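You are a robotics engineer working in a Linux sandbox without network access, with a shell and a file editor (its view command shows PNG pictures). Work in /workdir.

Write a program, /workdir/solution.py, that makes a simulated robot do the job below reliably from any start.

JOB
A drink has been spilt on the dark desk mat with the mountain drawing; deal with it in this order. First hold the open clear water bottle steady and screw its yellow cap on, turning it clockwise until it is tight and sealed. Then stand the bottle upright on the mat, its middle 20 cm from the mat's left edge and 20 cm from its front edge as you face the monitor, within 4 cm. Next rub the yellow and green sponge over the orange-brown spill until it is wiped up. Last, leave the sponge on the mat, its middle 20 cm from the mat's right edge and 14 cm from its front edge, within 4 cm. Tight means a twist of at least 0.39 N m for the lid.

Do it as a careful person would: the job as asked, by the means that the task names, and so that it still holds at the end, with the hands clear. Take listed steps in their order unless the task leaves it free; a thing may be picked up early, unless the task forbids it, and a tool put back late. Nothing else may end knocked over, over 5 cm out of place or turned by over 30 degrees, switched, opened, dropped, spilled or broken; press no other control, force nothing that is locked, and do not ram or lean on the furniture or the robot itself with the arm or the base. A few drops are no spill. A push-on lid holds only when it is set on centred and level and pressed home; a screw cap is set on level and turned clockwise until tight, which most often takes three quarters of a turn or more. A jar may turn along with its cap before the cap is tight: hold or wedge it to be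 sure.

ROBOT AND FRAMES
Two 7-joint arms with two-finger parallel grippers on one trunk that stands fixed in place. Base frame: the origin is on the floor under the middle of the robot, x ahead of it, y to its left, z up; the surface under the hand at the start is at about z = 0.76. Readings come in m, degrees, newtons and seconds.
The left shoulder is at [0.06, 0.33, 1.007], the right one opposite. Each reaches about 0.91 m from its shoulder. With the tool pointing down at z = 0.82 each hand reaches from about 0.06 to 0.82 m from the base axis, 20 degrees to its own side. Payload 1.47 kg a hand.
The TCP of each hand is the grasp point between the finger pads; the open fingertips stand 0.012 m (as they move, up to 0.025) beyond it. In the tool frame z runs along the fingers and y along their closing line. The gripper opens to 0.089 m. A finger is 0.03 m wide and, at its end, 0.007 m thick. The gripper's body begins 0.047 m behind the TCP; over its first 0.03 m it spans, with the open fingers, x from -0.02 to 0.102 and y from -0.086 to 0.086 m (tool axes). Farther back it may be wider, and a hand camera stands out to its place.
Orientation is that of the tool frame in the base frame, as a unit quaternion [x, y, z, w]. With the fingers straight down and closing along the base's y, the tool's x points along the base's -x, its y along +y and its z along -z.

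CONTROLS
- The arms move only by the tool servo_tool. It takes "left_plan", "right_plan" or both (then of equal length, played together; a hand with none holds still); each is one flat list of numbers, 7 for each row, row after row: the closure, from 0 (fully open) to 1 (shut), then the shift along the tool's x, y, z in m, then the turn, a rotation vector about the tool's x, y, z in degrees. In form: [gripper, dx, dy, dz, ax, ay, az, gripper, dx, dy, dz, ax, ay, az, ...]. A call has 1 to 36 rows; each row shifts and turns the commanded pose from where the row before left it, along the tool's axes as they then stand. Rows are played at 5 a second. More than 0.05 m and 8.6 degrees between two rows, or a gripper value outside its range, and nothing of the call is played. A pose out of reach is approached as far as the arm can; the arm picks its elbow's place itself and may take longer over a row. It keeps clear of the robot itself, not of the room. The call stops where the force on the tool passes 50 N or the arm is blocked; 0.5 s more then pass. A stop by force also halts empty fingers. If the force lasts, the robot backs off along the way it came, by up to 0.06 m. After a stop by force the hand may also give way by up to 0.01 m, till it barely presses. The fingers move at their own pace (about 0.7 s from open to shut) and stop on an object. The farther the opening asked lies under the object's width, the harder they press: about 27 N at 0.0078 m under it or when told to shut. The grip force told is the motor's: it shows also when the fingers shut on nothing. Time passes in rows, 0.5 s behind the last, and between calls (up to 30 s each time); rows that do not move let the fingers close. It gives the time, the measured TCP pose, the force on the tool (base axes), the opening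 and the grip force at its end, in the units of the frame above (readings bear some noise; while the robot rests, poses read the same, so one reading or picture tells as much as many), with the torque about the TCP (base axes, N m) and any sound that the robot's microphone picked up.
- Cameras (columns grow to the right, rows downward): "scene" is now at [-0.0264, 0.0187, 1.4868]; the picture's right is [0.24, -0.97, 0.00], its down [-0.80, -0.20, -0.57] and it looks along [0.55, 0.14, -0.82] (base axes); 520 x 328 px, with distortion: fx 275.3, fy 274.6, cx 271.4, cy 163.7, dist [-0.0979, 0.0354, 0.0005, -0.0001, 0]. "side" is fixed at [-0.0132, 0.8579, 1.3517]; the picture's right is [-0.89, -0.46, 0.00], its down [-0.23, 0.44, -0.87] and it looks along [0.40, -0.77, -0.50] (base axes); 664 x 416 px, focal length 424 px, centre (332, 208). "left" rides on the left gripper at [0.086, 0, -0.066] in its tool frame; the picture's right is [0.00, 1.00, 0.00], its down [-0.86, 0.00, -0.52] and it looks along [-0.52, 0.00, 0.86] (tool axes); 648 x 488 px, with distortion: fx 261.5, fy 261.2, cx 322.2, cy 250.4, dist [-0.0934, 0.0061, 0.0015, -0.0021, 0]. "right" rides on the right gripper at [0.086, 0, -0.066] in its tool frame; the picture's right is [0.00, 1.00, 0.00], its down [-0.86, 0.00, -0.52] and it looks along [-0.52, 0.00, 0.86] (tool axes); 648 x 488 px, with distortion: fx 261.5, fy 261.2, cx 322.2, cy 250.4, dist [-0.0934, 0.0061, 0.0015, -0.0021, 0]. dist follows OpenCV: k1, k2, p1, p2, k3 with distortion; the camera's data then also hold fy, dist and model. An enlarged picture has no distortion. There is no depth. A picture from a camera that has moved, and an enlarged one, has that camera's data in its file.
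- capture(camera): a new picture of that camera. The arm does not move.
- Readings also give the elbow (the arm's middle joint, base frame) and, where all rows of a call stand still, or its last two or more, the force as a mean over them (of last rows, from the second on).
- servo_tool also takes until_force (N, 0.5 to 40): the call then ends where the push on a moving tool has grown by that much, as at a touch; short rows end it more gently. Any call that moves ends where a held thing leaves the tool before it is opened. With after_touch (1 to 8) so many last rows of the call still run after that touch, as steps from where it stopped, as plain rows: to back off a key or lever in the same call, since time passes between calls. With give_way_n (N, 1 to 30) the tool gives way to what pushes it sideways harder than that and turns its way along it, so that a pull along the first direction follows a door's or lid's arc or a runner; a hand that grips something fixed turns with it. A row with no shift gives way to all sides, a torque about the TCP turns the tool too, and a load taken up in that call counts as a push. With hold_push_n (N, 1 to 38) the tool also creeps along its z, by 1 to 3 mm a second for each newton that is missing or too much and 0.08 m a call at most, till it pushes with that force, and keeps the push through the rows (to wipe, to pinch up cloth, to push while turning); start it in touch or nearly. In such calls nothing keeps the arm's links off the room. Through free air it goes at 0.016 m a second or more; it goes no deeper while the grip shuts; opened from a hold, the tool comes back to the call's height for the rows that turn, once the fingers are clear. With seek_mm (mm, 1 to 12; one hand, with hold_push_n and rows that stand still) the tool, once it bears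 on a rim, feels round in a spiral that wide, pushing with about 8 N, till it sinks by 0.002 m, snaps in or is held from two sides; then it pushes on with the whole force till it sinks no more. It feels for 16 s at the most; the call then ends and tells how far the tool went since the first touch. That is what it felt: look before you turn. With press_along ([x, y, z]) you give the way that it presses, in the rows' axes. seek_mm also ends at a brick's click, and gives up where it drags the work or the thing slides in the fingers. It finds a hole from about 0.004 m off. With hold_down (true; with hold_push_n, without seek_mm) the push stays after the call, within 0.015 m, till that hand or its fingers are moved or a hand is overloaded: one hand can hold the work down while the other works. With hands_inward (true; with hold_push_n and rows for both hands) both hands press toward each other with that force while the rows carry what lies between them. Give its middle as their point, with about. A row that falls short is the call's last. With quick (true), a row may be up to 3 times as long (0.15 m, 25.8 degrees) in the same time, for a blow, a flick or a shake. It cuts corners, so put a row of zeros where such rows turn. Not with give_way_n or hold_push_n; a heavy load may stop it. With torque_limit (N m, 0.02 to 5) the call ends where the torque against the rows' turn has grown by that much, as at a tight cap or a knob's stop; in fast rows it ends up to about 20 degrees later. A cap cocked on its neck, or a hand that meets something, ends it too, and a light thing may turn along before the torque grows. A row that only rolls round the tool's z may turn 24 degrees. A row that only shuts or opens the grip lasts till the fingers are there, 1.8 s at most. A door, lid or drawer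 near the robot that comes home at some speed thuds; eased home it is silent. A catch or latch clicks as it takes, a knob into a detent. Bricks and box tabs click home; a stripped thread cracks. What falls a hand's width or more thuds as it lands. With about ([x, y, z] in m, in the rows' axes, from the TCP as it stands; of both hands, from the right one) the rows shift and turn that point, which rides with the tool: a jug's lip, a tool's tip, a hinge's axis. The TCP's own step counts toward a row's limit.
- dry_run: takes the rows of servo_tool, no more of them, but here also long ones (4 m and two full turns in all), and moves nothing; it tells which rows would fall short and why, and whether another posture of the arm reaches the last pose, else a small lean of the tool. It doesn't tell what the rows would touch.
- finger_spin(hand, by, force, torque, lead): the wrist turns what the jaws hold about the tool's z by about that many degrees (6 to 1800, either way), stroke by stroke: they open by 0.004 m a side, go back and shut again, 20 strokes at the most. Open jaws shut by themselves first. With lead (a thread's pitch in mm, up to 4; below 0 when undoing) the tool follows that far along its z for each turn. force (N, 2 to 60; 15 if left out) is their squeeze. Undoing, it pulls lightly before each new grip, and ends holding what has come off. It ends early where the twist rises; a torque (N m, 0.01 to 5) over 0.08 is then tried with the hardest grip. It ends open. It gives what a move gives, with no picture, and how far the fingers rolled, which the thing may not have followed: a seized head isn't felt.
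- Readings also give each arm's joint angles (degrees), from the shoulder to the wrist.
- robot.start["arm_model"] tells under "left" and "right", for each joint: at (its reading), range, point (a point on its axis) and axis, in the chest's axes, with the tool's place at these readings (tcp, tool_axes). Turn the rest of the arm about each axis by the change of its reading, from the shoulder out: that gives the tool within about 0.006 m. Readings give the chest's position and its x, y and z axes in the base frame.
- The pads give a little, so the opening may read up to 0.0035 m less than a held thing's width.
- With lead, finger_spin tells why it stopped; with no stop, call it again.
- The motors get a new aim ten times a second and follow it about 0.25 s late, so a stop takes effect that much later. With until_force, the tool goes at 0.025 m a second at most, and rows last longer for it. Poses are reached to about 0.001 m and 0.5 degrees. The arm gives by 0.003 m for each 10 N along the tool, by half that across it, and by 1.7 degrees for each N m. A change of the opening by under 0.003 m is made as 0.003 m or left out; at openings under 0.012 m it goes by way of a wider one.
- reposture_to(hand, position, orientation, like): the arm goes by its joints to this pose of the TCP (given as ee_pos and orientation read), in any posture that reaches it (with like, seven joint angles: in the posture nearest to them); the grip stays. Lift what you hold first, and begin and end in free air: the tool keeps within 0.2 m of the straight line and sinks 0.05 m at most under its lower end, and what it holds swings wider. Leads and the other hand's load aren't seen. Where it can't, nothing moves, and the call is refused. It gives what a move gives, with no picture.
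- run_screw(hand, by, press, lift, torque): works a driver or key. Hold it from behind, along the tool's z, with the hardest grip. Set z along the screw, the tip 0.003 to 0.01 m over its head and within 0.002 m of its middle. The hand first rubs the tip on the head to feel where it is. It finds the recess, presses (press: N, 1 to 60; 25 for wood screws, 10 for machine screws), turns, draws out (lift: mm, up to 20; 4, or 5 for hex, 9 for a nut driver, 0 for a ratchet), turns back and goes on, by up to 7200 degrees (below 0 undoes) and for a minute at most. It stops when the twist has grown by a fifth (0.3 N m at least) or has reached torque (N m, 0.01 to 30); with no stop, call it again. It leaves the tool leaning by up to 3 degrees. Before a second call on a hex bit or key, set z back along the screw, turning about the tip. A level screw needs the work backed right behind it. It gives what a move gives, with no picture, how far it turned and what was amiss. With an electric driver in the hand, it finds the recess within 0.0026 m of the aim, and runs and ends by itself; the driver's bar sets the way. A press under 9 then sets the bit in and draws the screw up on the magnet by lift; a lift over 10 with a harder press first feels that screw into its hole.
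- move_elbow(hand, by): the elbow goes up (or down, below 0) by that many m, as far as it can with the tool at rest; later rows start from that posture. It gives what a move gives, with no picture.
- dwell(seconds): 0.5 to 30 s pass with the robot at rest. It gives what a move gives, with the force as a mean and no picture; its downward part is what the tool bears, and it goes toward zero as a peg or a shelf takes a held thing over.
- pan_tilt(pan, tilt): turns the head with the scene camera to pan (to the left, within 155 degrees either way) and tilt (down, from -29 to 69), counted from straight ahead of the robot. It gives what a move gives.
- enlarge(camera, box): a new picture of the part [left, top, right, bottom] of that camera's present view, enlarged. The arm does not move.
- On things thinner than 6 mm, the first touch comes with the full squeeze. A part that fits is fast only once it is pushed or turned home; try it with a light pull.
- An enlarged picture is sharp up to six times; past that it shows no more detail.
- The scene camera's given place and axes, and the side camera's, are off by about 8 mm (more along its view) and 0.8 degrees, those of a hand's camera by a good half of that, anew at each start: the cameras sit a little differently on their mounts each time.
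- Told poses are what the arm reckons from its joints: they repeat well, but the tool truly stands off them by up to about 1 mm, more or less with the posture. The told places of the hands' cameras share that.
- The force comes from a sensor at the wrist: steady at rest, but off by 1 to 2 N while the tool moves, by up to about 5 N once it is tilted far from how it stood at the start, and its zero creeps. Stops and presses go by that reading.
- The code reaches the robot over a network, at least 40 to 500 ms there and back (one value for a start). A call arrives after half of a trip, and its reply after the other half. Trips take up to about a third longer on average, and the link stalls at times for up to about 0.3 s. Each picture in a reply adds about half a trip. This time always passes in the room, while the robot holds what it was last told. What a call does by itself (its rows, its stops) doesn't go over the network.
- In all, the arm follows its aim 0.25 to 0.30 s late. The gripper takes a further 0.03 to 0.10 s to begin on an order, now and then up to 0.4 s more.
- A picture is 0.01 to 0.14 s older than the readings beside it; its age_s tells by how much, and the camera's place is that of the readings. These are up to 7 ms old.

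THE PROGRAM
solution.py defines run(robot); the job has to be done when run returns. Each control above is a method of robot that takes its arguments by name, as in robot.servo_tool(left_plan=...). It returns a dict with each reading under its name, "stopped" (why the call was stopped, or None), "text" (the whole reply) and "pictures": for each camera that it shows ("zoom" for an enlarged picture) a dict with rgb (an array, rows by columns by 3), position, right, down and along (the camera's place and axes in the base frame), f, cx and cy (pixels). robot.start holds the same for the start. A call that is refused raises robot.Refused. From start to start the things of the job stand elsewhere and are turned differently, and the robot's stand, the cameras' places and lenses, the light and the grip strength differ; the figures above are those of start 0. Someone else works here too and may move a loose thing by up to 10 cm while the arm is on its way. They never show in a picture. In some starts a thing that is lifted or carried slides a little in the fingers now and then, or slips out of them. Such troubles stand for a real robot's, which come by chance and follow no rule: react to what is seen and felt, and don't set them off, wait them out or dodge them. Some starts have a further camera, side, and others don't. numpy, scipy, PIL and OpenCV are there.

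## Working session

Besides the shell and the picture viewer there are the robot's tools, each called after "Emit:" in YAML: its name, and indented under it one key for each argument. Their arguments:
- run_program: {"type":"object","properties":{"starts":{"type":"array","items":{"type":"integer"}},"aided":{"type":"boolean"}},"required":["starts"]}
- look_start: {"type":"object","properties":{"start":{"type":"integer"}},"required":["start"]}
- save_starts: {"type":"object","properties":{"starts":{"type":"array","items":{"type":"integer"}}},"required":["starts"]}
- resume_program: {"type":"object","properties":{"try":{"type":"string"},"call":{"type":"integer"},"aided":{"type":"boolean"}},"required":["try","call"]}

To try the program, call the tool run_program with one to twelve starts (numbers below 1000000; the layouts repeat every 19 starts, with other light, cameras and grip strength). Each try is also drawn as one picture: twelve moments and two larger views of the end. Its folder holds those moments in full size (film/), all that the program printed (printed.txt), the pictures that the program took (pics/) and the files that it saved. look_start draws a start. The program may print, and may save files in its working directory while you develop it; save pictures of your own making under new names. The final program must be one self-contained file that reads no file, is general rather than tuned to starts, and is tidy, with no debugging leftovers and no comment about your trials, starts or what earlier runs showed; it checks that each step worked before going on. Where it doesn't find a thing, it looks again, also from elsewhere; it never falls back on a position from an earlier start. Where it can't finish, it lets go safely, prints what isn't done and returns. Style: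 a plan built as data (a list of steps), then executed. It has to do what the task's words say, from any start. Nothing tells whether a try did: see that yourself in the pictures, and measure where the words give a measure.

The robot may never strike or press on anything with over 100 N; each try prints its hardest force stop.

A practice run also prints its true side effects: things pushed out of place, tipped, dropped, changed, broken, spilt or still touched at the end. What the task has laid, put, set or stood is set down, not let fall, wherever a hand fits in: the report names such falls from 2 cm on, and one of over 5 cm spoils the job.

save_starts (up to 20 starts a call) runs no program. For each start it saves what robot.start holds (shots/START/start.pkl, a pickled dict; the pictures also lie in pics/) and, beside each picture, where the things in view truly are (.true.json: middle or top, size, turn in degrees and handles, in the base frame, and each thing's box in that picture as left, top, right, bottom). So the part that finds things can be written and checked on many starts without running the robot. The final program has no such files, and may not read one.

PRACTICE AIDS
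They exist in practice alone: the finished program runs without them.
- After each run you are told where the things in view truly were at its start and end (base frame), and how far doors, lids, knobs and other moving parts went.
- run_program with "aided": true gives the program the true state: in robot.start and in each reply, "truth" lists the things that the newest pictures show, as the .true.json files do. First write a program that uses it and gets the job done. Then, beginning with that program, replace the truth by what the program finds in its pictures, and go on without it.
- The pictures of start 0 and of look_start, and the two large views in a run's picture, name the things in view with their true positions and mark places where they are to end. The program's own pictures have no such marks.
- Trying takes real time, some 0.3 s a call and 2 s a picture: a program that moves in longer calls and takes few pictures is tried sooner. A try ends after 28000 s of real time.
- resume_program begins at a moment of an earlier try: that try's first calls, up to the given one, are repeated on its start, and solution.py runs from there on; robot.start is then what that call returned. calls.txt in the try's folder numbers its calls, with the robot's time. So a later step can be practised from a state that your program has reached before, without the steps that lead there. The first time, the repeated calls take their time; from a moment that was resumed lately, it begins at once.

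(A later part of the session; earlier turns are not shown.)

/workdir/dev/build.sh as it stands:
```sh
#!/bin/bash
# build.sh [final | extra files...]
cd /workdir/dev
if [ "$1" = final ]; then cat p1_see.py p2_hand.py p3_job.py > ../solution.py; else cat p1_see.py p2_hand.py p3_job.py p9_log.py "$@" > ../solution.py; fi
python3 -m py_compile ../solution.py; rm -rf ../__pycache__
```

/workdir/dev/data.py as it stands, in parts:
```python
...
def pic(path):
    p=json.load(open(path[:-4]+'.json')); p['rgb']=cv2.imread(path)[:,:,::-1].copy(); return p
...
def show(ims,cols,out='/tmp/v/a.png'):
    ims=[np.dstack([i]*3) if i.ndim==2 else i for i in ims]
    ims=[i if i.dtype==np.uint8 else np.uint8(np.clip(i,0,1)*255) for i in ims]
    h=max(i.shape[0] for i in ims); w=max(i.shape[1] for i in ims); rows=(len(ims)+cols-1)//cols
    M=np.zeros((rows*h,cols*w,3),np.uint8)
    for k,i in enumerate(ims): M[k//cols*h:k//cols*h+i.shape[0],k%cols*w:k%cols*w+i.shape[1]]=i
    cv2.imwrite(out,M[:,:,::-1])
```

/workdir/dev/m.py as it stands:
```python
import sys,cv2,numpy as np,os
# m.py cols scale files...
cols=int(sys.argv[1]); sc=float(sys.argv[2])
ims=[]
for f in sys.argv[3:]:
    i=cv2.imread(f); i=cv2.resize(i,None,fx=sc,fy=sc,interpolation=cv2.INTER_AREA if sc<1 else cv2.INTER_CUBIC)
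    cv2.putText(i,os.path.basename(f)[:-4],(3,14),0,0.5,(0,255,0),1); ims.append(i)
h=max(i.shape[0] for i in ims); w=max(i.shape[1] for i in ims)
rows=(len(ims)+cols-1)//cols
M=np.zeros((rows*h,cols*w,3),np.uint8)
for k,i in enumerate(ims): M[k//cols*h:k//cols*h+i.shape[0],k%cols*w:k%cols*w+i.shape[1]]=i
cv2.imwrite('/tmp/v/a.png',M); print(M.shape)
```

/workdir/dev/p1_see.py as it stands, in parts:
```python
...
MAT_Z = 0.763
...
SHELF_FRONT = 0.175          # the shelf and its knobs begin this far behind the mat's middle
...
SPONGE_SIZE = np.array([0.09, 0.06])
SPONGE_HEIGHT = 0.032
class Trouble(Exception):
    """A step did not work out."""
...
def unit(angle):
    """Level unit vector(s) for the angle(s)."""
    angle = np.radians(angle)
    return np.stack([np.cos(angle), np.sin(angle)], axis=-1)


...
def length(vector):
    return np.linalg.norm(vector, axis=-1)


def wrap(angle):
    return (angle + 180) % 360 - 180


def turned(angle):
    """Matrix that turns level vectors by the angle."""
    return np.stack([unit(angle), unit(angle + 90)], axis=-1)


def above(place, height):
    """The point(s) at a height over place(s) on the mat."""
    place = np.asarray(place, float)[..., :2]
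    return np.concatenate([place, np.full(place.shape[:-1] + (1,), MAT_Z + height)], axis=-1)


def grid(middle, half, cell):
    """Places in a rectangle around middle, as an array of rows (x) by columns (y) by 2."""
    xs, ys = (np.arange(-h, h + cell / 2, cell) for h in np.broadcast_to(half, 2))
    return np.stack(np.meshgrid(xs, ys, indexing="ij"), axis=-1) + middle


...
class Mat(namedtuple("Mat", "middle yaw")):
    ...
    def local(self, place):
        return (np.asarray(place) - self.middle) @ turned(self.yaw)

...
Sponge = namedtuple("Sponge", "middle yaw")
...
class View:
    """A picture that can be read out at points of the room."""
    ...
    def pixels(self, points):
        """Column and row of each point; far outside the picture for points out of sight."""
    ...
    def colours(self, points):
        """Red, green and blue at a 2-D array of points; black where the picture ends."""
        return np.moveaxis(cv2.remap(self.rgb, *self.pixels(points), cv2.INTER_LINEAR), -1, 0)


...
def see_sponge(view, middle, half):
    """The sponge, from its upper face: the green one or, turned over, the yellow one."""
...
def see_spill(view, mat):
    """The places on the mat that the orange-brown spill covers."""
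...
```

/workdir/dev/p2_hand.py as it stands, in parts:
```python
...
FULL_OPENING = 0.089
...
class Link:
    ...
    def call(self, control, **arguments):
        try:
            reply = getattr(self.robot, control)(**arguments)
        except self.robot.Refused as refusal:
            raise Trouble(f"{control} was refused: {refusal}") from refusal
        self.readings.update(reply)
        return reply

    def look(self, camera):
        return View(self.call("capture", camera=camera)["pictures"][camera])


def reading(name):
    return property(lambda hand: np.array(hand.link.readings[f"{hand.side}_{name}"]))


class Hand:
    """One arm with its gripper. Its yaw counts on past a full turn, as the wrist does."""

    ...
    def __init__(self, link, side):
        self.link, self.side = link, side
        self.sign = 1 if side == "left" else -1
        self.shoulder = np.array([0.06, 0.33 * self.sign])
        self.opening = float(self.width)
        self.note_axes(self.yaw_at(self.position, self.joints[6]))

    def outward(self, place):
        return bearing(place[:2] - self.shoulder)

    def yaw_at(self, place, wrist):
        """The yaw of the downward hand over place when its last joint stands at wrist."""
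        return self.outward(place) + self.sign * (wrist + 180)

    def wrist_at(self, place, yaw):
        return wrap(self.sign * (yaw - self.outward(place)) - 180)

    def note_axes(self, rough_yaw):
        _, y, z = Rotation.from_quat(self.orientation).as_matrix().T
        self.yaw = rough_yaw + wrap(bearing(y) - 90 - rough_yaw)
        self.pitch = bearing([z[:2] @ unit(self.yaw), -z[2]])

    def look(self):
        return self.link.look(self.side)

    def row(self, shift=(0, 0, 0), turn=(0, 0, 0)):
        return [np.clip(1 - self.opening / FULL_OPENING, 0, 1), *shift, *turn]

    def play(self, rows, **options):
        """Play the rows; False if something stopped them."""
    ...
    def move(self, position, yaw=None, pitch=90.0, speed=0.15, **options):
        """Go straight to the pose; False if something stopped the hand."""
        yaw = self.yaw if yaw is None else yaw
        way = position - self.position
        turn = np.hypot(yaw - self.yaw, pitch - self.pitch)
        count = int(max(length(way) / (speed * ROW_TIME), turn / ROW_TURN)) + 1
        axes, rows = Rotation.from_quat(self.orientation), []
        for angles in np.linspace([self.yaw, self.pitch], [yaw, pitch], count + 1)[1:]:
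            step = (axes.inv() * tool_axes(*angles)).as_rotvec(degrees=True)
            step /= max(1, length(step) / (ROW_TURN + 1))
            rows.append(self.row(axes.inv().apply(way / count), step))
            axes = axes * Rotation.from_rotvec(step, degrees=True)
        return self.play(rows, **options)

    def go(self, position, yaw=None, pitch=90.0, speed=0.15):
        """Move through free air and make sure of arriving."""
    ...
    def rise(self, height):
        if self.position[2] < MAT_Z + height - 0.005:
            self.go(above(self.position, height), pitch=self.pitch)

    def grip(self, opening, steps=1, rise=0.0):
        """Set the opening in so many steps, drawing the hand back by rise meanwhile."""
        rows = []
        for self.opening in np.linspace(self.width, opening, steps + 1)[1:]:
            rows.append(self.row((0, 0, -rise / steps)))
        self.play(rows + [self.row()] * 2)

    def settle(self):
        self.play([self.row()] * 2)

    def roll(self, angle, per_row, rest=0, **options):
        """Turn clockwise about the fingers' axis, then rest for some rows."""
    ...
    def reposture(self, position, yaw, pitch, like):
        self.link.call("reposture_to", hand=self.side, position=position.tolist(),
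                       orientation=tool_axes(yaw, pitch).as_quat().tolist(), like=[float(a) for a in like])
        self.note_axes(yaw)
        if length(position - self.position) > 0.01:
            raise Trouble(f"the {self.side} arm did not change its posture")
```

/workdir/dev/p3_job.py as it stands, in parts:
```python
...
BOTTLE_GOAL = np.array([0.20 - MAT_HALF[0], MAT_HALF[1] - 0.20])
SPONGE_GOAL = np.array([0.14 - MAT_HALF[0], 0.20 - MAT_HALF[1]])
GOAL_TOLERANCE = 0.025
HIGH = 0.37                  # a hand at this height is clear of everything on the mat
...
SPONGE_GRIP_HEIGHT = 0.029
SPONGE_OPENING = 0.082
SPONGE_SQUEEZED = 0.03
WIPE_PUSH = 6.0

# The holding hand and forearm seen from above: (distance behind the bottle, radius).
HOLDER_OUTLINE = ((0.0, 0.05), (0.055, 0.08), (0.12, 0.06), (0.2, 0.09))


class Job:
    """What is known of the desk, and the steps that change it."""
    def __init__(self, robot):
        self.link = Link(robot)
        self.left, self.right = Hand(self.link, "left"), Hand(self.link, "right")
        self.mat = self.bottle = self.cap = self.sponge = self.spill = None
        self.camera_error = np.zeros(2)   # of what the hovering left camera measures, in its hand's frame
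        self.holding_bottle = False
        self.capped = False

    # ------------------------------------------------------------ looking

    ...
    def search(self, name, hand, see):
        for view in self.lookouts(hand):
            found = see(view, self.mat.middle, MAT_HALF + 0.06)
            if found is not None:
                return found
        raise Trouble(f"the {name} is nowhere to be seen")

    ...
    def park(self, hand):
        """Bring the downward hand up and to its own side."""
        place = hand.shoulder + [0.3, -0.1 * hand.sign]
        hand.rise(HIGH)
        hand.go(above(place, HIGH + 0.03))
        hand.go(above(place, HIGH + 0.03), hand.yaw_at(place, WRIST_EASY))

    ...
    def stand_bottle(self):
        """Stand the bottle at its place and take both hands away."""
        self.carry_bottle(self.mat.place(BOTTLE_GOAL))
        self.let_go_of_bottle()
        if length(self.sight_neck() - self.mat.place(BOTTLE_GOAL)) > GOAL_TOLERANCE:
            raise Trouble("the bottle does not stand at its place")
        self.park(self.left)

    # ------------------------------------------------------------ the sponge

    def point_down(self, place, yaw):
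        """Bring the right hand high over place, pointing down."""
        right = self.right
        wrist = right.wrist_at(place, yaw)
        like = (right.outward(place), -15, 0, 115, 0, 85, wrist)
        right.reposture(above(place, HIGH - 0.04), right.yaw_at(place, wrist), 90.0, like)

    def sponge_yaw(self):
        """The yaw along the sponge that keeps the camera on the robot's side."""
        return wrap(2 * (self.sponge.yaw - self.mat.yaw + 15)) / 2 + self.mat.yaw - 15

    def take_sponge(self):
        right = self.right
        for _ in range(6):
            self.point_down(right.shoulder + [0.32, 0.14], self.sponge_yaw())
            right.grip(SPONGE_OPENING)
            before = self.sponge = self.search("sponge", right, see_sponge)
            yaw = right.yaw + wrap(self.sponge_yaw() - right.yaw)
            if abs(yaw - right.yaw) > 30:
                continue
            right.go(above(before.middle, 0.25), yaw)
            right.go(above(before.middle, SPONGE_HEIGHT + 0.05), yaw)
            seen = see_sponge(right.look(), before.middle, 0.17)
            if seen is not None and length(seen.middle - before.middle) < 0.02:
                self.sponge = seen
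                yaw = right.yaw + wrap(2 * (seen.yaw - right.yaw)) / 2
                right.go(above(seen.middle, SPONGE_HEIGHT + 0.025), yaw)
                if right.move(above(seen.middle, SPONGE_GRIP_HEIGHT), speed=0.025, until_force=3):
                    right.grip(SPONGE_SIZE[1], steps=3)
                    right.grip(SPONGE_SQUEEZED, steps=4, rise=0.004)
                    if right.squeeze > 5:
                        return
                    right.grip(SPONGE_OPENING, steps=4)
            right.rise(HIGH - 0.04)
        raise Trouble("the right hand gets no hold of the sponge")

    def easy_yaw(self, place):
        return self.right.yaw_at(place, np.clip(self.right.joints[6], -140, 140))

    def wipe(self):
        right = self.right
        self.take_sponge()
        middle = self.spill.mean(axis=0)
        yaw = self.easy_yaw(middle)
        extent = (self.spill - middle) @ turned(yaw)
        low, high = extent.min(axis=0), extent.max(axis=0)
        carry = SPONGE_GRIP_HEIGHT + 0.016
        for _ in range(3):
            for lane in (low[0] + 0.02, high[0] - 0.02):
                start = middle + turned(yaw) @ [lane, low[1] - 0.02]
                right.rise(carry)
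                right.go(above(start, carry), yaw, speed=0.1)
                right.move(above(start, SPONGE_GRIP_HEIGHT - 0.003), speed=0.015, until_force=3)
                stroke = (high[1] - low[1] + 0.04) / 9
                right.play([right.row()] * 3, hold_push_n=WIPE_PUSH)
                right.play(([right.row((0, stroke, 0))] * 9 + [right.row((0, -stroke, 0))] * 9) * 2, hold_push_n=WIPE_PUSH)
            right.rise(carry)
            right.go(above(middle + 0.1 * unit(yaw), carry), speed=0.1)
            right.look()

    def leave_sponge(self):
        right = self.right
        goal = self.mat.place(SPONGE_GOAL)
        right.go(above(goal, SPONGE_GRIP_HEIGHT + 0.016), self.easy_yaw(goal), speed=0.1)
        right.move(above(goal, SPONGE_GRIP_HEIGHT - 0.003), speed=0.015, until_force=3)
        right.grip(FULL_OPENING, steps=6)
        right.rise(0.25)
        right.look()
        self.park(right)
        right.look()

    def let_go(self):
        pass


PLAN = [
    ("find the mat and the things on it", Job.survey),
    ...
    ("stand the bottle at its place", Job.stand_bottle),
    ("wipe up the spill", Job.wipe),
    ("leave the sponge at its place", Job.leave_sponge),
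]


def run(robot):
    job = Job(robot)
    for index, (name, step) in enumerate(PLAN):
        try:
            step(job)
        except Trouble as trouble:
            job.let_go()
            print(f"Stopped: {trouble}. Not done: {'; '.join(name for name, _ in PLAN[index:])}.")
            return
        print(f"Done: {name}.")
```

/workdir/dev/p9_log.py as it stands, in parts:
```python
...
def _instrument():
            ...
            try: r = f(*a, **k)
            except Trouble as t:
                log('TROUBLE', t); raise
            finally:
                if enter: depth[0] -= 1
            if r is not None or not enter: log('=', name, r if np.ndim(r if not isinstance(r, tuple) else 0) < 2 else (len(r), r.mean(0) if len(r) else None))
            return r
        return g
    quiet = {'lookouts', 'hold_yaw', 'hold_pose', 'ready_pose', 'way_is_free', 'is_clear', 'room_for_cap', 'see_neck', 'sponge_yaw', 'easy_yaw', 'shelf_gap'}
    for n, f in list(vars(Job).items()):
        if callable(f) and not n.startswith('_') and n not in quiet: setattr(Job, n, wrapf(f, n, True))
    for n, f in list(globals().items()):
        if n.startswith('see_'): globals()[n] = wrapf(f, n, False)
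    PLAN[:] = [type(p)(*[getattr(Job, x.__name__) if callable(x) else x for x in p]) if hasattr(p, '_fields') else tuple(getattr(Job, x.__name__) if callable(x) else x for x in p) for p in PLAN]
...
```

Emit:
run_program:
  starts: [7]
  aided: true

```text
start 7: the program ran to its end; ended at 309 s after 152 calls; force stops 0; side effects: none; picture: runs/007_start7/film.png
truly, at the start (base frame, m): water bottle middle [0.474, 0.146, 0.87], turned 12.0 degrees; desk mat top [0.42, 0.01, 0.763], turned -90.0 degrees; sponge middle [0.403, -0.173, 0.779]; headphone level knob middle [0.634, -0.216, 0.942], turned to 0.0 degrees (shut 0.0, open 270.0); lid middle [0.4, 0.15, 0.77], turned -90.0 degrees; amplifier volume knob middle [0.641, 0.282, 0.902], turned to 0.0 degrees (shut 0.0, open 270.0); computer power button middle [0.639, -0.335, 0.979], slid to -0.0 (shut 0.0, open 0.002); monitor screen middle [0.739, 0.08, 1.184], turned to -0.0 degrees (shut 0.0, open 14.0); amplifier valve middle [0.72, 0.246, 0.966], turned -90.0 degrees; headphone amplifier middle [0.72, -0.186, 0.94], turned -90.0 degrees; desk mat middle [0.461, -0.004, 0.762], turned -90.0 degrees; audio converter middle [0.721, -0.183, 0.897], turned -90.0 degrees
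truly, at the end (base frame, m): water bottle middle [0.458, 0.244, 0.87], turned 18.0 degrees; desk mat top [0.42, 0.01, 0.763], turned -90.0 degrees; sponge middle [0.392, -0.254, 0.779]; lid middle [0.458, 0.244, 0.973], turned 28.0 degrees; headphone level knob middle [0.634, -0.216, 0.942], turned to 0.0 degrees (shut 0.0, open 270.0); amplifier volume knob middle [0.641, 0.282, 0.902], turned to 0.0 degrees (shut 0.0, open 270.0); amplifier gain switch middle [0.643, 0.328, 0.899], turned to -0.0 degrees (shut 0.0, open 34.0); monitor screen middle [0.739, 0.08, 1.184], turned to -0.0 degrees (shut 0.0, open 14.0); amplifier valve middle [0.72, 0.246, 0.966], turned -90.0 degrees; headphone amplifier middle [0.72, -0.186, 0.94], turned -90.0 degrees; watch puck middle [0.595, -0.276, 0.793], turned to 0.0 degrees (shut 0.0, open 88.0); audio converter middle [0.721, -0.183, 0.897], turned -90.0 degrees
truly, parts that move: headphone level knob turns from 0 (shut) to 270 (open) degrees: 0 at the start, 0 to 0 on the way, 0 at the end; amplifier volume knob turns from 0 (shut) to 270 (open) degrees: 0 at the start, 0 to 0 on the way, 0 at the end; computer power button slides from 0 (shut) to 2 (open) mm: -0 at the start, -0 to -0 on the way, -0 at the end; monitor screen turns from 0 (shut) to 14 (open) degrees: -0 at the start, -0 to -0 on the way, -0 at the end; watch puck turns from 0 (shut) to 88 (open) degrees: 0 at the start, 0 to 0 on the way, 0 at the end; amplifier gain switch turns from 0 (shut) to 34 (open) degrees: -0 at the start, -0 to -0 on the way, -0 at the end; headphone gain switch turns from 0 (shut) to 34 (open) degrees: -0 at the start, -0 to -0 on the way, -0 at the end; headphone amplifier power switch turns from 0 (shut) to 34 (open) degrees: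 -0 at the start, -0 to -0 on the way, -0 at the end
Done: find the mat and the things on it.
Done: hold the bottle steady.
Done: set the cap on the bottle.
Done: screw the cap tight.
Done: stand the bottle at its place.
Done: wipe up the spill.
Done: leave the sponge at its place.
```

```bash
cd /workdir; grep -E "see_rim|see_cap|= sight|= cap_in|= pinch|!!|<lid|<wat|^>" runs/007_start7/log.txt | sed -E 's/ +/ /g; s/q=\[[^]]*\]//; s/servo //; s/stopped in row [0-9]+ \((left|right) hand\)://' | cut -c1-170 | head -100; P=runs/007_start7/pics; python3 dev/m.py 3 0.8 $(ls $P/*right.png | tail -6)
```

```text
> survey
 #1 L t=1.3 p=[0.3599,0.23,1.1629] F=[-0.1,-0.2,0.0] Tz=0.0 w=0.0888/0.0  <wat ([0.474,0.146,0.87],0,12.0)> <spo ([0.403,-0.173,0.779],None,0.795)> <lid ([0.4,0.15,0.77],
 = see_cap [0.3942 0.1497]
> hold_bottle
 = see_rim [0.4713 0.143 ]
 = sight_neck [0.4713 0.143 ]
 = see_rim [0.4709 0.1459]
 = sight_neck [0.4709 0.1459]
 = see_rim [0.4709 0.1459]
 = sight_neck [0.4725 0.1447]
 = see_rim [0.4709 0.146 ]
 = sight_neck [0.4726 0.1448]
 = see_rim [0.471 0.1459]
 = sight_neck [0.4726 0.1447]
 = see_rim [0.4709 0.1459]
 = sight_neck [0.4726 0.1447]
 = see_rim [0.4709 0.146 ]
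 = sight_neck [0.4726 0.1448]
 #32 R t=46.5 p=[0.4716,0.1421,0.8743] F=[1.8,-1.1,0.8] Tz=-0.05 w=0.0624/10.6  <wat ([0.473,0.147,0.87],1,12.0)>
 #33 R t=48.1 p=[0.4715,0.1418,0.8744] F=[0.2,-0.3,0.1] Tz=-0.05 w=0.0608/27.1  <wat ([0.473,0.147,0.87],0,12.0)>
> set_cap_on
 #35 R t=51.3 p=[0.4718,0.1421,0.8835] F=[0.0,0.3,-4.5] Tz=-0.02 w=0.0608/26.9  <wat ([0.473,0.147,0.879],0,12.0)>
 #36 {'until_force': 2.0} R t=53.5 p=[0.4955,0.1185,0.8846] F=[-0.1,0.0,-4.2] Tz=0.01 w=0.0608/27.3  <wat ([0.497,0.123,0.88],0,9.0)>
 #37 {'until_force': 2.0} R t=55.9 p=[0.5213,0.0928,0.8843] F=[0.0,0.3,-4.1] Tz=-0.01 w=0.0608/27.9  <wat ([0.523,0.097,0.88],1,6.0)>
 #38 {'until_force': 2.0} R t=58.1 p=[0.5438,0.0695,0.8839] F=[-0.2,0.5,-4.3] Tz=-0.04 w=0.0608/27.6  <wat ([0.546,0.074,0.879],0,2.0)>
 #39 {'until_force': 2.5} R t=60.7 p=[0.5444,0.0696,0.8743] F=[0.1,0.4,-3.5] Tz=-0.04 w=0.0608/27.1  !!  TOUCH <wat ([0.547,0.074,0.87],0,2.0)>
 = see_rim [0.5439 0.074 ]
 = sight_neck [0.5455 0.0727]
 #45 R t=71.0 p=[0.5444,0.0695,0.874] F=[0.1,-0.5,-0.4] Tz=0.0 w=0.0608/27.5  <wat ([0.547,0.075,0.87],0,2.0)>
 = see_rim [0.544 0.0726]
 = sight_neck [0.545 0.0744]
 = see_rim [0.5469 0.0753]
 = sight_neck [0.5459 0.0736]
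 = see_cap [0.3997 0.15 ]
 = see_rim [0.3995 0.1508]
 = sight_cap True
 #54 {'until_force': 3} L t=90.3 p=[0.3979,0.1494,0.7862] F=[-0.1,-0.2,0.0] Tz=0.01 w=0.05/0.0  !!  TOUCH
 #56 L t=93.9 p=[0.3977,0.1495,0.7888] F=[-0.2,-0.7,0.6] Tz=0.0 w=0.0312/2.3  <lid ([0.398,0.149,0.77],1,-90.0)>
 = pinch_cap 0.025900000000000034
 = see_rim [0.3978 0.1487]
 = cap_in_hand [ 0.0007 -0.0002]
 #59 L t=98.3 p=[0.3979,0.1494,1.0219] F=[-0.1,0.0,0.0] Tz=-0.01 w=0.0308/26.5  <lid ([0.398,0.149,1.003],1,-90.0)>
 #60 L t=100.5 p=[0.5463,0.074,1.0222] F=[-0.2,0.1,0.1] Tz=0.0 w=0.0312/26.3  <lid ([0.547,0.074,1.003],1,-89.0)>
 #61 captu {'camera': 'left'} <lid ([0.546,0.074,1.003],1,-89.0)>
 = see_rim [0.5459 0.0736]
 = cap_in_hand [ 0.0002 -0.0005]
 #62 L t=102.3 p=[0.5451,0.0737,1.0094] F=[0.2,0.0,0.4] Tz=0.0 w=0.0312/26.7  <lid ([0.545,0.073,0.99],1,-89.0)>
 #63 {'until_force': 3} L t=104.4 p=[0.5453,0.0738,1.0019] F=[0.0,-0.1,1.1] Tz=0.0 w=0.0312/26.2  !!  TOUCH <lid ([0.545,0.074,0.983],1,-89.0)>
 #64 {'hold_push_n': 6, 'seek_mm': 4} L t=113.7 p=[0.5471,0.073,0.9952] F=[-1.1,0.3,0.9] Tz=-0.03 w=0.0308/26.3  !! the left tool went since the first touch: [0.0011, -0.
> tighten_cap
 #65 {'hold_push_n': 4} L t=115.1 p=[0.5474,0.073,0.9952] F=[-1.6,0.9,5.3] Tz=-0.01 w=0.0308/27.4  <lid ([0.548,0.073,0.976],0,-90.0)>
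 #66 {'hold_push_n': 4, 'torque_limit': 0.12} L t=123.1 p=[0.5472,0.072,0.993] F=[-0.7,-0.4,4.5] Tz=0.03 w=0.0308/26.5  <lid ([0.547,0.073,0.974],0,71.0)>
 #67 L t=124.7 p=[0.5471,0.072,0.9929] F=[0.1,-0.2,3.5] Tz=-0.01 w=0.0312/26.8  <lid ([0.547,0.073,0.974],0,67.0)>
 #68 {'hold_push_n': 4, 'torque_limit': 0.12} L t=127.3 p=[0.5467,0.072,0.9922] F=[0.2,0.6,0.8] Tz=-0.2 w=0.0312/26.4  !!  the torque grew by the amount asked <lid ([0.54
 #69 L t=128.9 p=[0.5471,0.0725,0.9922] F=[0.5,-0.5,0.1] Tz=0.27 w=0.0312/26.6  <wat ([0.547,0.073,0.87],0,2.0)> <lid ([0.547,0.073,0.973],0,21.0)>
 #70 L t=130.5 p=[0.5472,0.0724,0.9921] F=[0.0,-0.2,0.2] Tz=0.35 w=0.0312/26.2  <lid ([0.547,0.073,0.973],0,17.0)>
 #71 L t=132.1 p=[0.5473,0.0724,0.9922] F=[-0.2,-0.4,-0.3] Tz=0.37 w=0.0312/26.8  <wat ([0.548,0.073,0.87],0,2.0)> <lid ([0.548,0.073,0.973],0,14.0)>
 #72 L t=133.8 p=[0.5469,0.0726,0.9921] F=[1.4,-0.5,0.1] Tz=0.54 w=0.0312/26.1  <wat ([0.547,0.073,0.87],0,2.0)> <lid ([0.547,0.073,0.973],0,11.0)>
 #73 L t=136.6 p=[0.5468,0.0722,0.992] F=[0.1,0.2,0.5] Tz=0.0 w=0.0504/0.1  <wat ([0.547,0.073,0.87],0,3.0)> <lid ([0.547,0.073,0.973],0,12.0)>
 = see_cap [0.5445 0.0745]
 = see_rim [0.5443 0.0725]
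 = sight_neck [0.5459 0.0713]
> stand_bottle
 #77 R t=142.0 p=[0.5449,0.0679,0.8836] F=[-0.1,0.3,-4.1] Tz=-0.03 w=0.0608/26.9  <wat ([0.548,0.073,0.88],0,3.0)> <lid ([0.548,0.072,0.983],0,12.0)>
 #78 {'until_force': 2.0} R t=144.4 p=[0.5264,0.103,0.8847] F=[0.0,0.4,-4.4] Tz=-0.03 w=0.0608/27.0  <wat ([0.529,0.108,0.881],0,6.0)> <lid ([0.528,0.107,0.984],0,15.0)>
 #79 {'until_force': 2.0} R t=146.8 p=[0.5097,0.136,0.8837] F=[0.0,-0.1,-4.6] Tz=-0.01 w=0.0608/27.4  <wat ([0.511,0.141,0.88],0,9.0)> <lid ([0.511,0.14,0.983],0,18.0)>
 #80 {'until_force': 2.0} R t=149.2 p=[0.4913,0.1705,0.884] F=[-0.1,0.0,-4.3] Tz=-0.01 w=0.0608/27.4  <wat ([0.493,0.175,0.88],0,12.0)> <lid ([0.493,0.175,0.983],0,22.0)>
 #81 {'until_force': 2.0} R t=151.6 p=[0.4741,0.2043,0.8838] F=[0.0,0.0,-4.6] Tz=-0.01 w=0.0608/27.2  <wat ([0.476,0.209,0.88],0,16.0)> <lid ([0.476,0.209,0.983],0,25.0)>
 #82 {'until_force': 2.0} R t=154.0 p=[0.4562,0.2374,0.8846] F=[0.0,0.2,-4.7] Tz=-0.02 w=0.0608/27.1  <wat ([0.458,0.242,0.881],0,18.0)> <lid ([0.458,0.242,0.984],0,28.0)
 #83 {'until_force': 2.5} R t=156.6 p=[0.4569,0.2381,0.874] F=[-0.2,0.4,-3.9] Tz=-0.02 w=0.0608/27.1  !!  TOUCH <wat ([0.458,0.243,0.87],0,18.0)> <lid ([0.458,0.243,0.973
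 #84 R t=159.6 p=[0.4568,0.2382,0.8739] F=[-0.1,0.0,-0.3] Tz=-0.01 w=0.0884/0.1  <wat ([0.458,0.244,0.87],0,18.0)> <lid ([0.458,0.244,0.973],0,28.0)>
 = see_cap [0.4556 0.2439]
 = see_rim [0.4545 0.2434]
 = sight_neck [0.456 0.2421]
 #88 R t=166.9 p=[0.4557,0.2386,0.8745] F=[0.4,-0.1,0.0] Tz=-0.06 w=0.0624/10.6  <wat ([0.457,0.244,0.87],1,18.0)> <lid ([0.456,0.244,0.974],1,28.0)>
 #89 R t=168.5 p=[0.4555,0.2386,0.8747] F=[1.3,-1.0,2.5] Tz=-0.03 w=0.0608/27.5  <lid ([0.456,0.245,0.974],1,28.0)>
 #90 R t=171.9 p=[0.455,0.2397,0.8739] F=[-0.1,0.2,-0.4] Tz=-0.02 w=0.0884/0.1  <wat ([0.458,0.244,0.87],0,18.0)> <lid ([0.458,0.244,0.973],0,28.0)>
 = see_cap [0.4554 0.2435]
 = see_rim [0.4539 0.2435]
 = sight_neck [0.4555 0.2422]
> wipe
 #109 {'until_force': 3} R t=205.1 p=[0.3803,-0.1313,0.8001] F=[0.1,-0.5,0.9] Tz=0.0 w=0.034/12.0  !!  TOUCH <spo ([0.375,-0.132,0.78],None,0.797)>
 #114 {'until_force': 3} R t=218.6 p=[0.41,-0.1329,0.8] F=[-0.3,0.0,0.6] Tz=0.0 w=0.034/11.5  !!  TOUCH <spo ([0.404,-0.133,0.78],None,0.797)>
 #121 {'until_force': 3} R t=235.6 p=[0.3806,-0.1321,0.7994] F=[-0.3,-0.1,1.1] Tz=0.0 w=0.034/12.1  !!  TOUCH <spo ([0.374,-0.132,0.78],None,0.797)>
 #126 {'until_force': 3} R t=249.1 p=[0.4104,-0.1334,0.7992] F=[0.3,-0.3,0.7] Tz=0.0 w=0.034/11.9  !!  TOUCH <spo ([0.405,-0.134,0.78],None,0.797)>
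 #133 {'until_force': 3} R t=266.2 p=[0.3804,-0.1311,0.7987] F=[-0.1,-0.2,0.9] Tz=0.0 w=0.034/11.7  !!  TOUCH <spo ([0.375,-0.131,0.78],None,0.797)>
 #138 {'until_force': 3} R t=279.7 p=[0.4099,-0.1335,0.7987] F=[-0.1,-0.3,0.9] Tz=0.0 w=0.034/11.7  !!  TOUCH <spo ([0.404,-0.133,0.78],None,0.797)>
> leave_sponge
 #145 {'until_force': 3} R t=298.3 p=[0.3975,-0.2562,0.7987] F=[-0.1,-0.5,1.0] Tz=0.0 w=0.034/12.3  !!  TOUCH <spo ([0.392,-0.254,0.78],None,0.797)>
(780, 1554, 3)
```

View /tmp/v/a.png

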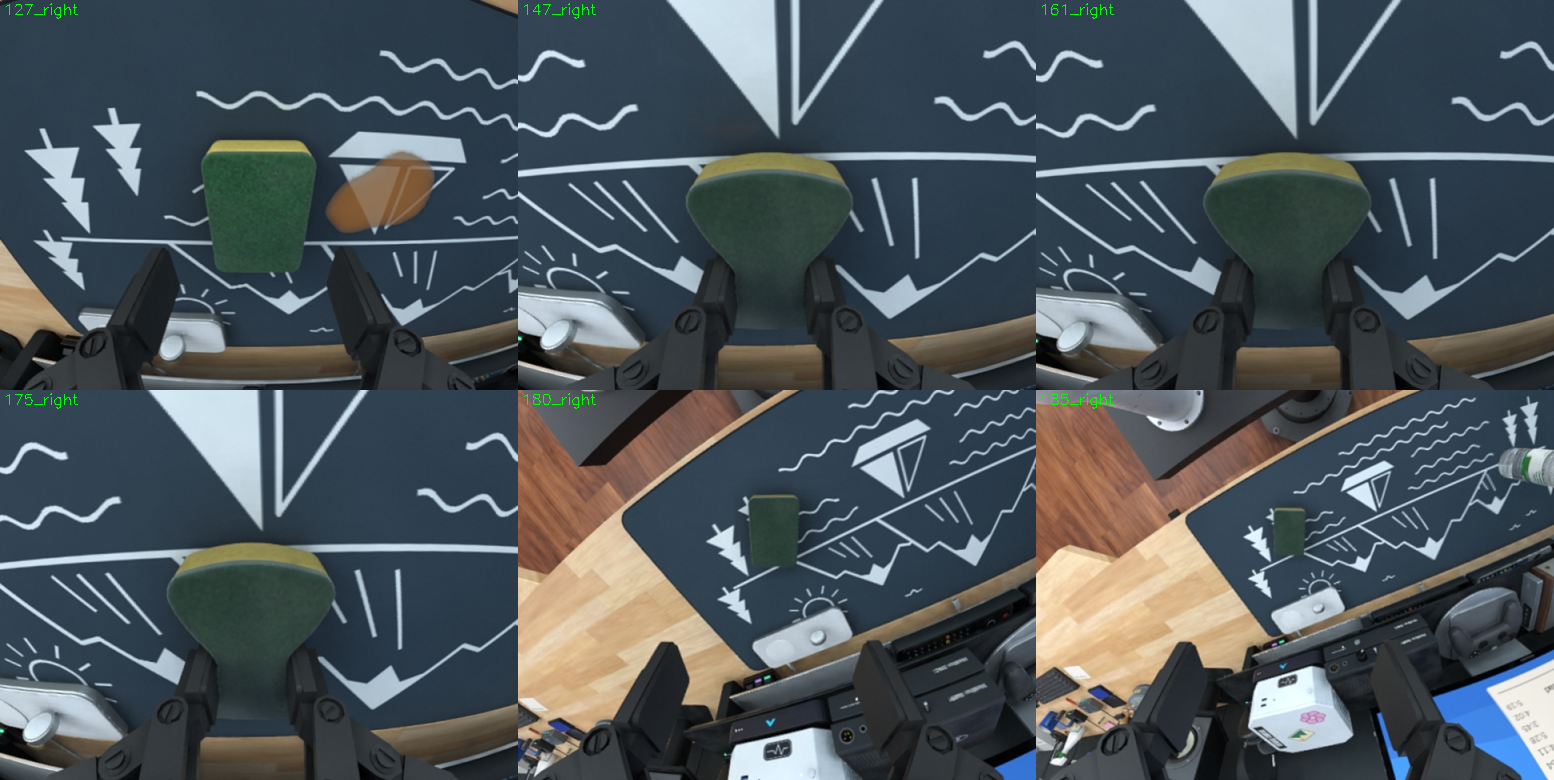

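```bash
cd /workdir/dev; ls -l --time-style=full-iso ../runs/007_start7/{film.png,log.txt} ../solution.py | cut -c25-; cat > t2.py <<'E'
from data import *
from p1_see import *
def tint(view,middle):
    places=grid(middle,0.075,0.001)
    r,g,b=view.colours(above(places,0))
    t=cv2.GaussianBlur((r-g),(0,0),1.5); gg=cv2.GaussianBlur(g,(0,0),1.5)
    ok=(b>g-2)&(g>20)
    A=np.stack([np.ones_like(gg),gg],-1); w=ok.copy()
    for k in range(4):
        c=np.linalg.lstsq(A[w],t[w],rcond=None)[0]; e=t-A@c; w=ok&(e<np.percentile(e[ok],70))
    print(c,np.percentile(e[ok],[50,90,99,99.9]))
    return np.uint8(np.dstack([r,g,b])),e/16
ims=[]
for f,m in [('007_start7/pics/147',(0.40,-0.07)),('007_start7/pics/161',(0.40,-0.07)),('007_start7/pics/180',(0.40,-0.07)),('004_start1/pics/099',(0.35,-0.12)),('004_start1/pics/104',(0.35,-0.12)),('004_start1/pics/095',(0.35,-0.12))]:
    ims+=tint(View(pic(f'/workdir/runs/{f}_right.png')),m)
show(ims,6)
for f in ('180','185'):
    v=View(pic(f'/workdir/runs/007_start7/pics/{f}_right.png')); print(see_sponge(v,[0.4,-0.25],0.2), v.colours(above(grid([0.392,-0.254],0.01,0.002),0.03)).mean((1,2)))
E
python3 t2.py; grep -A12 "#109" ../runs/007_start7/log.txt | sed -E 's/ +/ /g; s/q=\[[^]]*\]//; s/servo //' | cut -c1-170
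```

```text
 1621696 1970-01-01 00:00:00.000000000 +0000 ../runs/007_start7/film.png
   23094 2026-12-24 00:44:15.069305908 +0000 ../runs/007_start7/log.txt
   41651 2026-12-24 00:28:49.649347467 +0000 ../solution.py
[-15.5579  -0.018 ] [ 0.3449  2.9886  8.3103 10.5   ]
[-15.0343  -0.0199] [ 0.2465  2.4809  7.3345 10.6904]
[-16.0086  -0.0202] [0.1517 0.7329 1.1016 1.3309]
[-14.8867  -0.0158] [ 0.6134 12.0773 14.5759 17.5833]
[-13.2491  -0.018 ] [ 0.4715  4.8103  7.4155 11.5696]
[-13.5389  -0.0237] [ 0.5076  4.51   12.0053 21.9729]
Sponge(middle=array([ 0.3891, -0.2547]), yaw=152.10273361206055) [42.5635 63.9642 55.573 ]
Sponge(middle=array([ 0.3884, -0.2541]), yaw=152.35402297973633) [46.3638 69.1213 60.0127]
 #109 {'until_force': 3} R t=205.1 p=[0.3803,-0.1313,0.8001] F=[0.1,-0.5,0.9] Tz=0.0 w=0.034/12.0  !! stopped in row 5 (right hand): TOUCH <spo ([0.375,-0.132,0.78],None,
 #110 {'hold_push_n': 6.0} R t=206.5 p=[0.3805,-0.1315,0.7982] F=[0.3,0.1,3.0] Tz=0.0 w=0.034/12.4  <spo ([0.375,-0.132,0.78],None,0.796)>
 #111 {'hold_push_n': 6.0} R t=214.6 p=[0.382,-0.1281,0.7951] F=[0.2,6.2,5.2] Tz=-0.02 w=0.0344/12.6  <spo ([0.376,-0.127,0.779],None,0.796)>
 #112 R t=215.6 p=[0.3805,-0.1326,0.804] F=[-0.6,-0.3,0.0] Tz=0.0 w=0.034/11.4  <spo ([0.375,-0.133,0.784],None,0.801)>
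 #113 R t=216.8 p=[0.4087,-0.1323,0.8082] F=[-0.6,-0.1,-0.5] Tz=0.0 w=0.034/11.3  <spo ([0.403,-0.133,0.787],None,0.805)>
 #114 {'until_force': 3} R t=218.6 p=[0.41,-0.1329,0.8] F=[-0.3,0.0,0.6] Tz=0.0 w=0.034/11.5  !! stopped in row 6 (right hand): TOUCH <spo ([0.404,-0.133,0.78],None,0.797
 #115 {'hold_push_n': 6.0} R t=220.0 p=[0.4102,-0.1325,0.7974] F=[-0.3,-0.9,3.3] Tz=0.0 w=0.034/12.5  <spo ([0.404,-0.133,0.78],None,0.796)>
 #116 {'hold_push_n': 6.0} R t=228.1 p=[0.411,-0.128,0.7948] F=[-0.4,6.6,5.7] Tz=-0.02 w=0.0344/12.8  <spo ([0.405,-0.126,0.779],None,0.797)>
 #117 R t=229.1 p=[0.4095,-0.1327,0.8037] F=[0.0,-0.4,-0.5] Tz=0.0 w=0.034/11.5  <spo ([0.404,-0.133,0.784],None,0.801)>
 #118 R t=231.1 p=[0.4988,-0.073,0.8078] F=[-0.1,-0.3,-0.4] Tz=0.0 w=0.034/11.9  <spo ([0.493,-0.074,0.787],None,0.804)>
 #119 captu {'camera': 'right'} <spo ([0.493,-0.074,0.786],None,0.804)>
 #120 R t=233.7 p=[0.3797,-0.1321,0.8089] F=[-0.1,-0.1,-0.1] Tz=0.01 w=0.034/11.2  <spo ([0.374,-0.132,0.788],None,0.806)>
 #121 {'until_force': 3} R t=235.6 p=[0.3806,-0.1321,0.7994] F=[-0.3,-0.1,1.1] Tz=0.0 w=0.034/12.1  !! stopped in row 6 (right hand): TOUCH <spo ([0.374,-0.132,0.78],None
```

View /tmp/v/a.png

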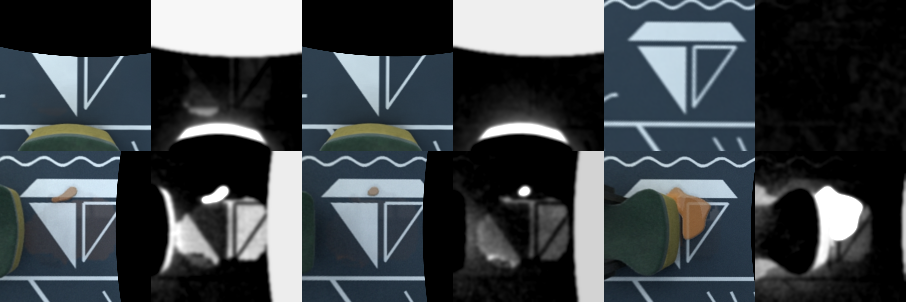

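```bash
cd /workdir/dev; cat >> p1_see.py <<'E'


def see_film(view, places):
    """Area of the cloth at the places (a 1 mm grid) that is redder than the clean cloth around it."""
    red, green, blue = (cv2.GaussianBlur(colour, (0, 0), 1.5) for colour in view.colours(above(places, 0)))
    cloth = (blue > green) & (green > 20)
    if cloth.mean() < 0.5:
        return np.inf
    clean = cloth
    for _ in range(4):
        tint = red - green - np.polyval(np.polyfit(green[clean], (red - green)[clean], 1), green)
        clean = cloth & (tint < np.percentile(tint[cloth], 70))
    return np.sum(tint > 3.5) * 1e-6
E
python3 - <<'E'
import re
s=open('p2_hand.py').read()
s=s.replace('''        self.note_axes(self.yaw_at(self.position, self.joints[6]))

''','''        self.note_axes(self.yaw_at(self.position, self.joints[6]))
        camera = link.robot.start["pictures"][side]["position"]
        self.mount = Rotation.from_quat(self.orientation).inv().apply(camera - self.position)

''')
s=s.replace('''    def look(self):
        return self.link.look(self.side)
''','''    def look(self):
        """The hand's view, placed by the hand's own reading so that the two agree."""
        view = self.link.look(self.side)
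        view.position = self.position + Rotation.from_quat(self.orientation).apply(self.mount)
        return view
''')
s=s.replace('''        return View(self.call("capture", camera=camera)["pictures"][camera])
''','''        return View(self.call("capture", camera=camera)["pictures"][camera])

    def look_closely(self, camera, points):
        """An enlarged view of the points."""
        view = self.look(camera)
        corners = np.stack(view.pixels(points), axis=-1).reshape(-1, 2)
        box = np.clip([corners.min(axis=0) - 6, corners.max(axis=0) + 6], 0, view.rgb.shape[1::-1])
        return View(self.call("enlarge", camera=camera, box=[int(v) for v in box.ravel()])["pictures"]["zoom"])
''')
s=s.replace('''        return self.play(rows, **options)

    def go''','''        return self.play(rows + [self.row()], **options)

    def go''')
s=s.replace('''    def settle(self):
        self.play([self.row()] * 2)

''','')
open('p2_hand.py','w').write(s)

s=open('p3_job.py').read()
a=s.index('    # ------------------------------------------------------------ the sponge'); b=s.index('PLAN = [')
s=s[:a]+'''    # ------------------------------------------------------------ the sponge

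    def point_down(self, yaw):
        """Have the right hand point down with that yaw, high over the mat and well off the monitor."""
        right = self.right
        place = right.shoulder + [0.31, 0.15]
        wrist = right.wrist_at(self.sponge.middle, yaw)
        like = (right.outward(place), -15, 0, 115, 0, 85, wrist)
        right.rise(HIGH - 0.05)
        right.reposture(above(place, HIGH - 0.03), right.yaw_at(self.sponge.middle, wrist), 90.0, like)

    def sponge_yaw(self):
        """The yaw along the sponge that keeps the camera on the robot's side."""
        return wrap(2 * (self.sponge.yaw - self.mat.yaw + 15)) / 2 + self.mat.yaw - 15

    def shelf_gap(self):
        """The gap between the shelf and the open hand around the sponge."""
        corners = np.array([[x, y] for x, y in SPONGE_HAND_OUTLINE for y in (y, -y)])
        return SHELF_FRONT - self.mat.local(self.sponge.middle + corners @ turned(self.sponge_yaw()).T)[:, 0].max()

    def draw_sponge_out(self):
        """Slide the sponge toward the middle of the mat under the fingertips."""
        right = self.right
        self.point_down(self.mat.yaw - 10)
        right.grip(0.02)
        lean = 0.009 * unit(right.yaw)
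        right.go(above(self.sponge.middle - 8 * lean, 0.25), pitch=70)
        right.go(above(self.sponge.middle - 2 * lean, SPONGE_HEIGHT + 0.06), pitch=70)
        seen = see_sponge(right.look(), self.sponge.middle, 0.08)
        if seen is None:
            return
        start = seen.middle - lean
        way = self.mat.place([-0.1, -0.15]) - start
        right.move(above(start, SPONGE_HEIGHT + 0.012), pitch=70, speed=0.025, until_force=4)
        way = Rotation.from_quat(right.orientation).inv().apply([*(0.005 * way / length(way)), 0])
        down = Rotation.from_quat(right.orientation).inv().apply([0, 0, -1])
        right.play([right.row()] * 3 + [right.row(way)] * 11, hold_push_n=5, press_along=down.tolist())
        right.rise(SPONGE_HEIGHT + 0.05)
        right.go(above(right.position[:2] - 6 * lean, 0.25))

    def take_sponge(self):
        """Take the sponge from above, across its width."""
        right = self.right
        for _ in range(7):
            if self.sponge_squeeze:
                return
            if right.pitch < 80 or abs(wrap(self.sponge_yaw() - right.yaw)) > 25:
                self.point_down(self.sponge_yaw())
            right.rise(0.25)
            self.sponge = self.search("sponge", right, see_sponge)
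            turn = wrap(2 * (self.sponge.yaw - right.yaw)) / 2
            if self.shelf_gap() < 0.005:
                self.draw_sponge_out()
            elif abs(turn) < 30:
                right.grip(SPONGE_OPENING)
                right.go(above(self.sponge.middle, 0.25), right.yaw + turn)
                self.pinch_sponge()
        if not self.sponge_squeeze:
            raise Trouble("the right hand gets no hold of the sponge")

    def pinch_sponge(self):
        """Look once more from close by, go down around the sponge and squeeze it."""
        right = self.right
        right.go(above(self.sponge.middle, SPONGE_HEIGHT + 0.05))
        seen = see_sponge(right.look(), self.sponge.middle, 0.17)
        if seen is None or length(seen.middle - self.sponge.middle) > 0.02:
            return
        self.sponge = seen
        right.go(above(seen.middle, SPONGE_HEIGHT + 0.025), right.yaw + wrap(2 * (seen.yaw - right.yaw)) / 2)
        if not right.move(above(seen.middle, SPONGE_GRIP_HEIGHT), speed=0.025, until_force=3):
            return
        seen = see_sponge(right.look(), seen.middle, 0.1)
        if seen is None or length(seen.middle - self.sponge.middle) > 0.012:
            return
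        right.grip(SPONGE_SIZE[1], steps=3)
        right.grip(SPONGE_SQUEEZED, steps=4, rise=0.004)
        if right.squeeze > 4:
            self.sponge_squeeze = float(right.squeeze)
        else:
            right.grip(SPONGE_OPENING, steps=4)

    def has_sponge(self):
        return self.right.squeeze > 0.55 * self.sponge_squeeze

    def easy_yaw(self, place):
        """A yaw at place that leaves the right wrist about as it is, but off its stops."""
        return self.right.yaw_at(place, np.clip(self.right.joints[6], -140, 140))

    def bring_sponge(self, place, yaw):
        """Carry the sponge low to place and set it on the mat; False if it has slipped."""
        right = self.right
        for point in (right.position[:2], place):
            if not right.move(above(point, SPONGE_CARRY_HEIGHT), yaw if point is place else None, speed=0.1):
                return False
        right.move(above(place, SPONGE_GRIP_HEIGHT), speed=0.015, until_force=3)
        return self.has_sponge() and right.position[2] < MAT_Z + SPONGE_CARRY_HEIGHT - 0.003

    def let_go_of_sponge(self):
        right = self.right
        if self.sponge_squeeze:
            right.move(above(right.position, SPONGE_GRIP_HEIGHT + 0.004), speed=0.015, until_force=3)
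            right.grip(FULL_OPENING, steps=6)
            self.sponge, self.sponge_squeeze = Sponge(right.position[:2], right.yaw), 0.0
            right.rise(0.25)

    def rub(self, margin):
        """Rub to and fro over the whole spill, along the fingers' closing line; False if the sponge slips."""
        right = self.right
        yaw = self.easy_yaw(self.spill.mean(axis=0))
        spill = self.spill @ turned(yaw)
        low, high = spill.min(axis=0) - margin, spill.max(axis=0) + margin
        first, last = low[0] + SPONGE_SIZE[0] / 2, high[0] - SPONGE_SIZE[0] / 2
        step = (high[1] - low[1]) / 6
        strokes = ([right.row((0, step, 0))] * 6 + [right.row((0, -step, 0))] * 6) * 3
        for lane in np.linspace(first, last, int(abs(last - first) / 0.055) + 2):
            if not (self.bring_sponge(turned(yaw) @ [lane, low[1]], yaw)
                    and right.play([right.row((0, 0, 0.001))] * 3, hold_push_n=WIPE_PUSH)
                    and right.play(strokes, hold_push_n=WIPE_PUSH)):
                return False
        return self.has_sponge()

    def spill_is_gone(self):
        low, high = self.spill.min(axis=0), self.spill.max(axis=0)
        places = grid((low + high) / 2, (high - low) / 2 + 0.028, 0.001)
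        return (see_film(self.link.look_closely("scene", above(places, 0)), places) < 0.00003
                or see_film(self.link.look_closely("left", above(places, 0)), places) < 0.00003)

    def wipe_spill(self):
        """Rub the sponge over the spill until no trace of it is to be seen."""
        self.point_down(self.sponge_yaw())
        spill = see_spill(self.right.look(), self.mat)
        if spill is not None:
            self.spill = np.vstack([self.spill, spill])
        aside = self.mat.place(SPONGE_GOAL)
        for attempt in range(10):
            self.take_sponge()
            if not (self.rub(0.025 + 0.001 * attempt) and self.bring_sponge(aside, self.easy_yaw(aside))):
                self.let_go_of_sponge()
            elif self.spill_is_gone():
                return
        raise Trouble("a trace of the spill stays on the mat")

    def leave_sponge(self):
        """Set the sponge down at its place and take the hand away."""
        goal = self.mat.place(SPONGE_GOAL)
        for _ in range(5):
            self.take_sponge()
            if length(self.right.position[:2] - goal) > 0.005:
                self.bring_sponge(goal, self.easy_yaw(goal))
            self.let_go_of_sponge()
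            self.sponge = self.search("sponge", self.right, see_sponge)
            if length(self.sponge.middle - goal) < GOAL_TOLERANCE:
                self.park(self.right)
                return
        raise Trouble("the sponge does not lie at its place")

    # ------------------------------------------------------------ ending

    def check_places(self):
        """With both hands away, see that bottle and sponge are still at their places, or put them back."""
        self.bottle = self.search("bottle", self.left, self.see_neck)
        if length(self.bottle - self.mat.place(BOTTLE_GOAL)) > GOAL_TOLERANCE:
            self.stand_bottle()
            self.point_down(self.sponge_yaw())
        self.sponge = self.search("sponge", self.right, see_sponge)
        if length(self.sponge.middle - self.mat.place(SPONGE_GOAL)) > GOAL_TOLERANCE:
            self.leave_sponge()

    def give_up(self):
        pass


'''+s[b:]
s=s.replace('Job.wipe)','Job.wipe_spill)').replace('job.let_go()','job.give_up()')
s=s.replace('''Job.leave_sponge),
''','''Job.leave_sponge),
    ("check that all has stayed in place", Job.check_places),
''')
s=s.replace('''        self.capped = False
''','''        self.capped = False
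        self.sponge_squeeze = 0.0         # grip force on the sponge when it was taken; 0 while it is not held
''')
s=s.replace('''SPONGE_OPENING = 0.082''','''SPONGE_CARRY_HEIGHT = 0.048
SPONGE_OPENING = 0.08''').replace('WIPE_PUSH = 6.0','WIPE_PUSH = 7.0')
s=s.replace('''(0.2, 0.09))
''','''(0.2, 0.09))
# Corners of the open downward hand with its camera: (along its yaw, to either side).
SPONGE_HAND_OUTLINE = ((0.04, 0.055), (0.02, 0.082), (-0.02, 0.082), (-0.12, 0.02))
''')
open('p3_job.py','w').write(s)
E
sed -i "s/'shelf_gap'}/'has_sponge'}/" p9_log.py; ./build.sh
```

```text
(no output)
```

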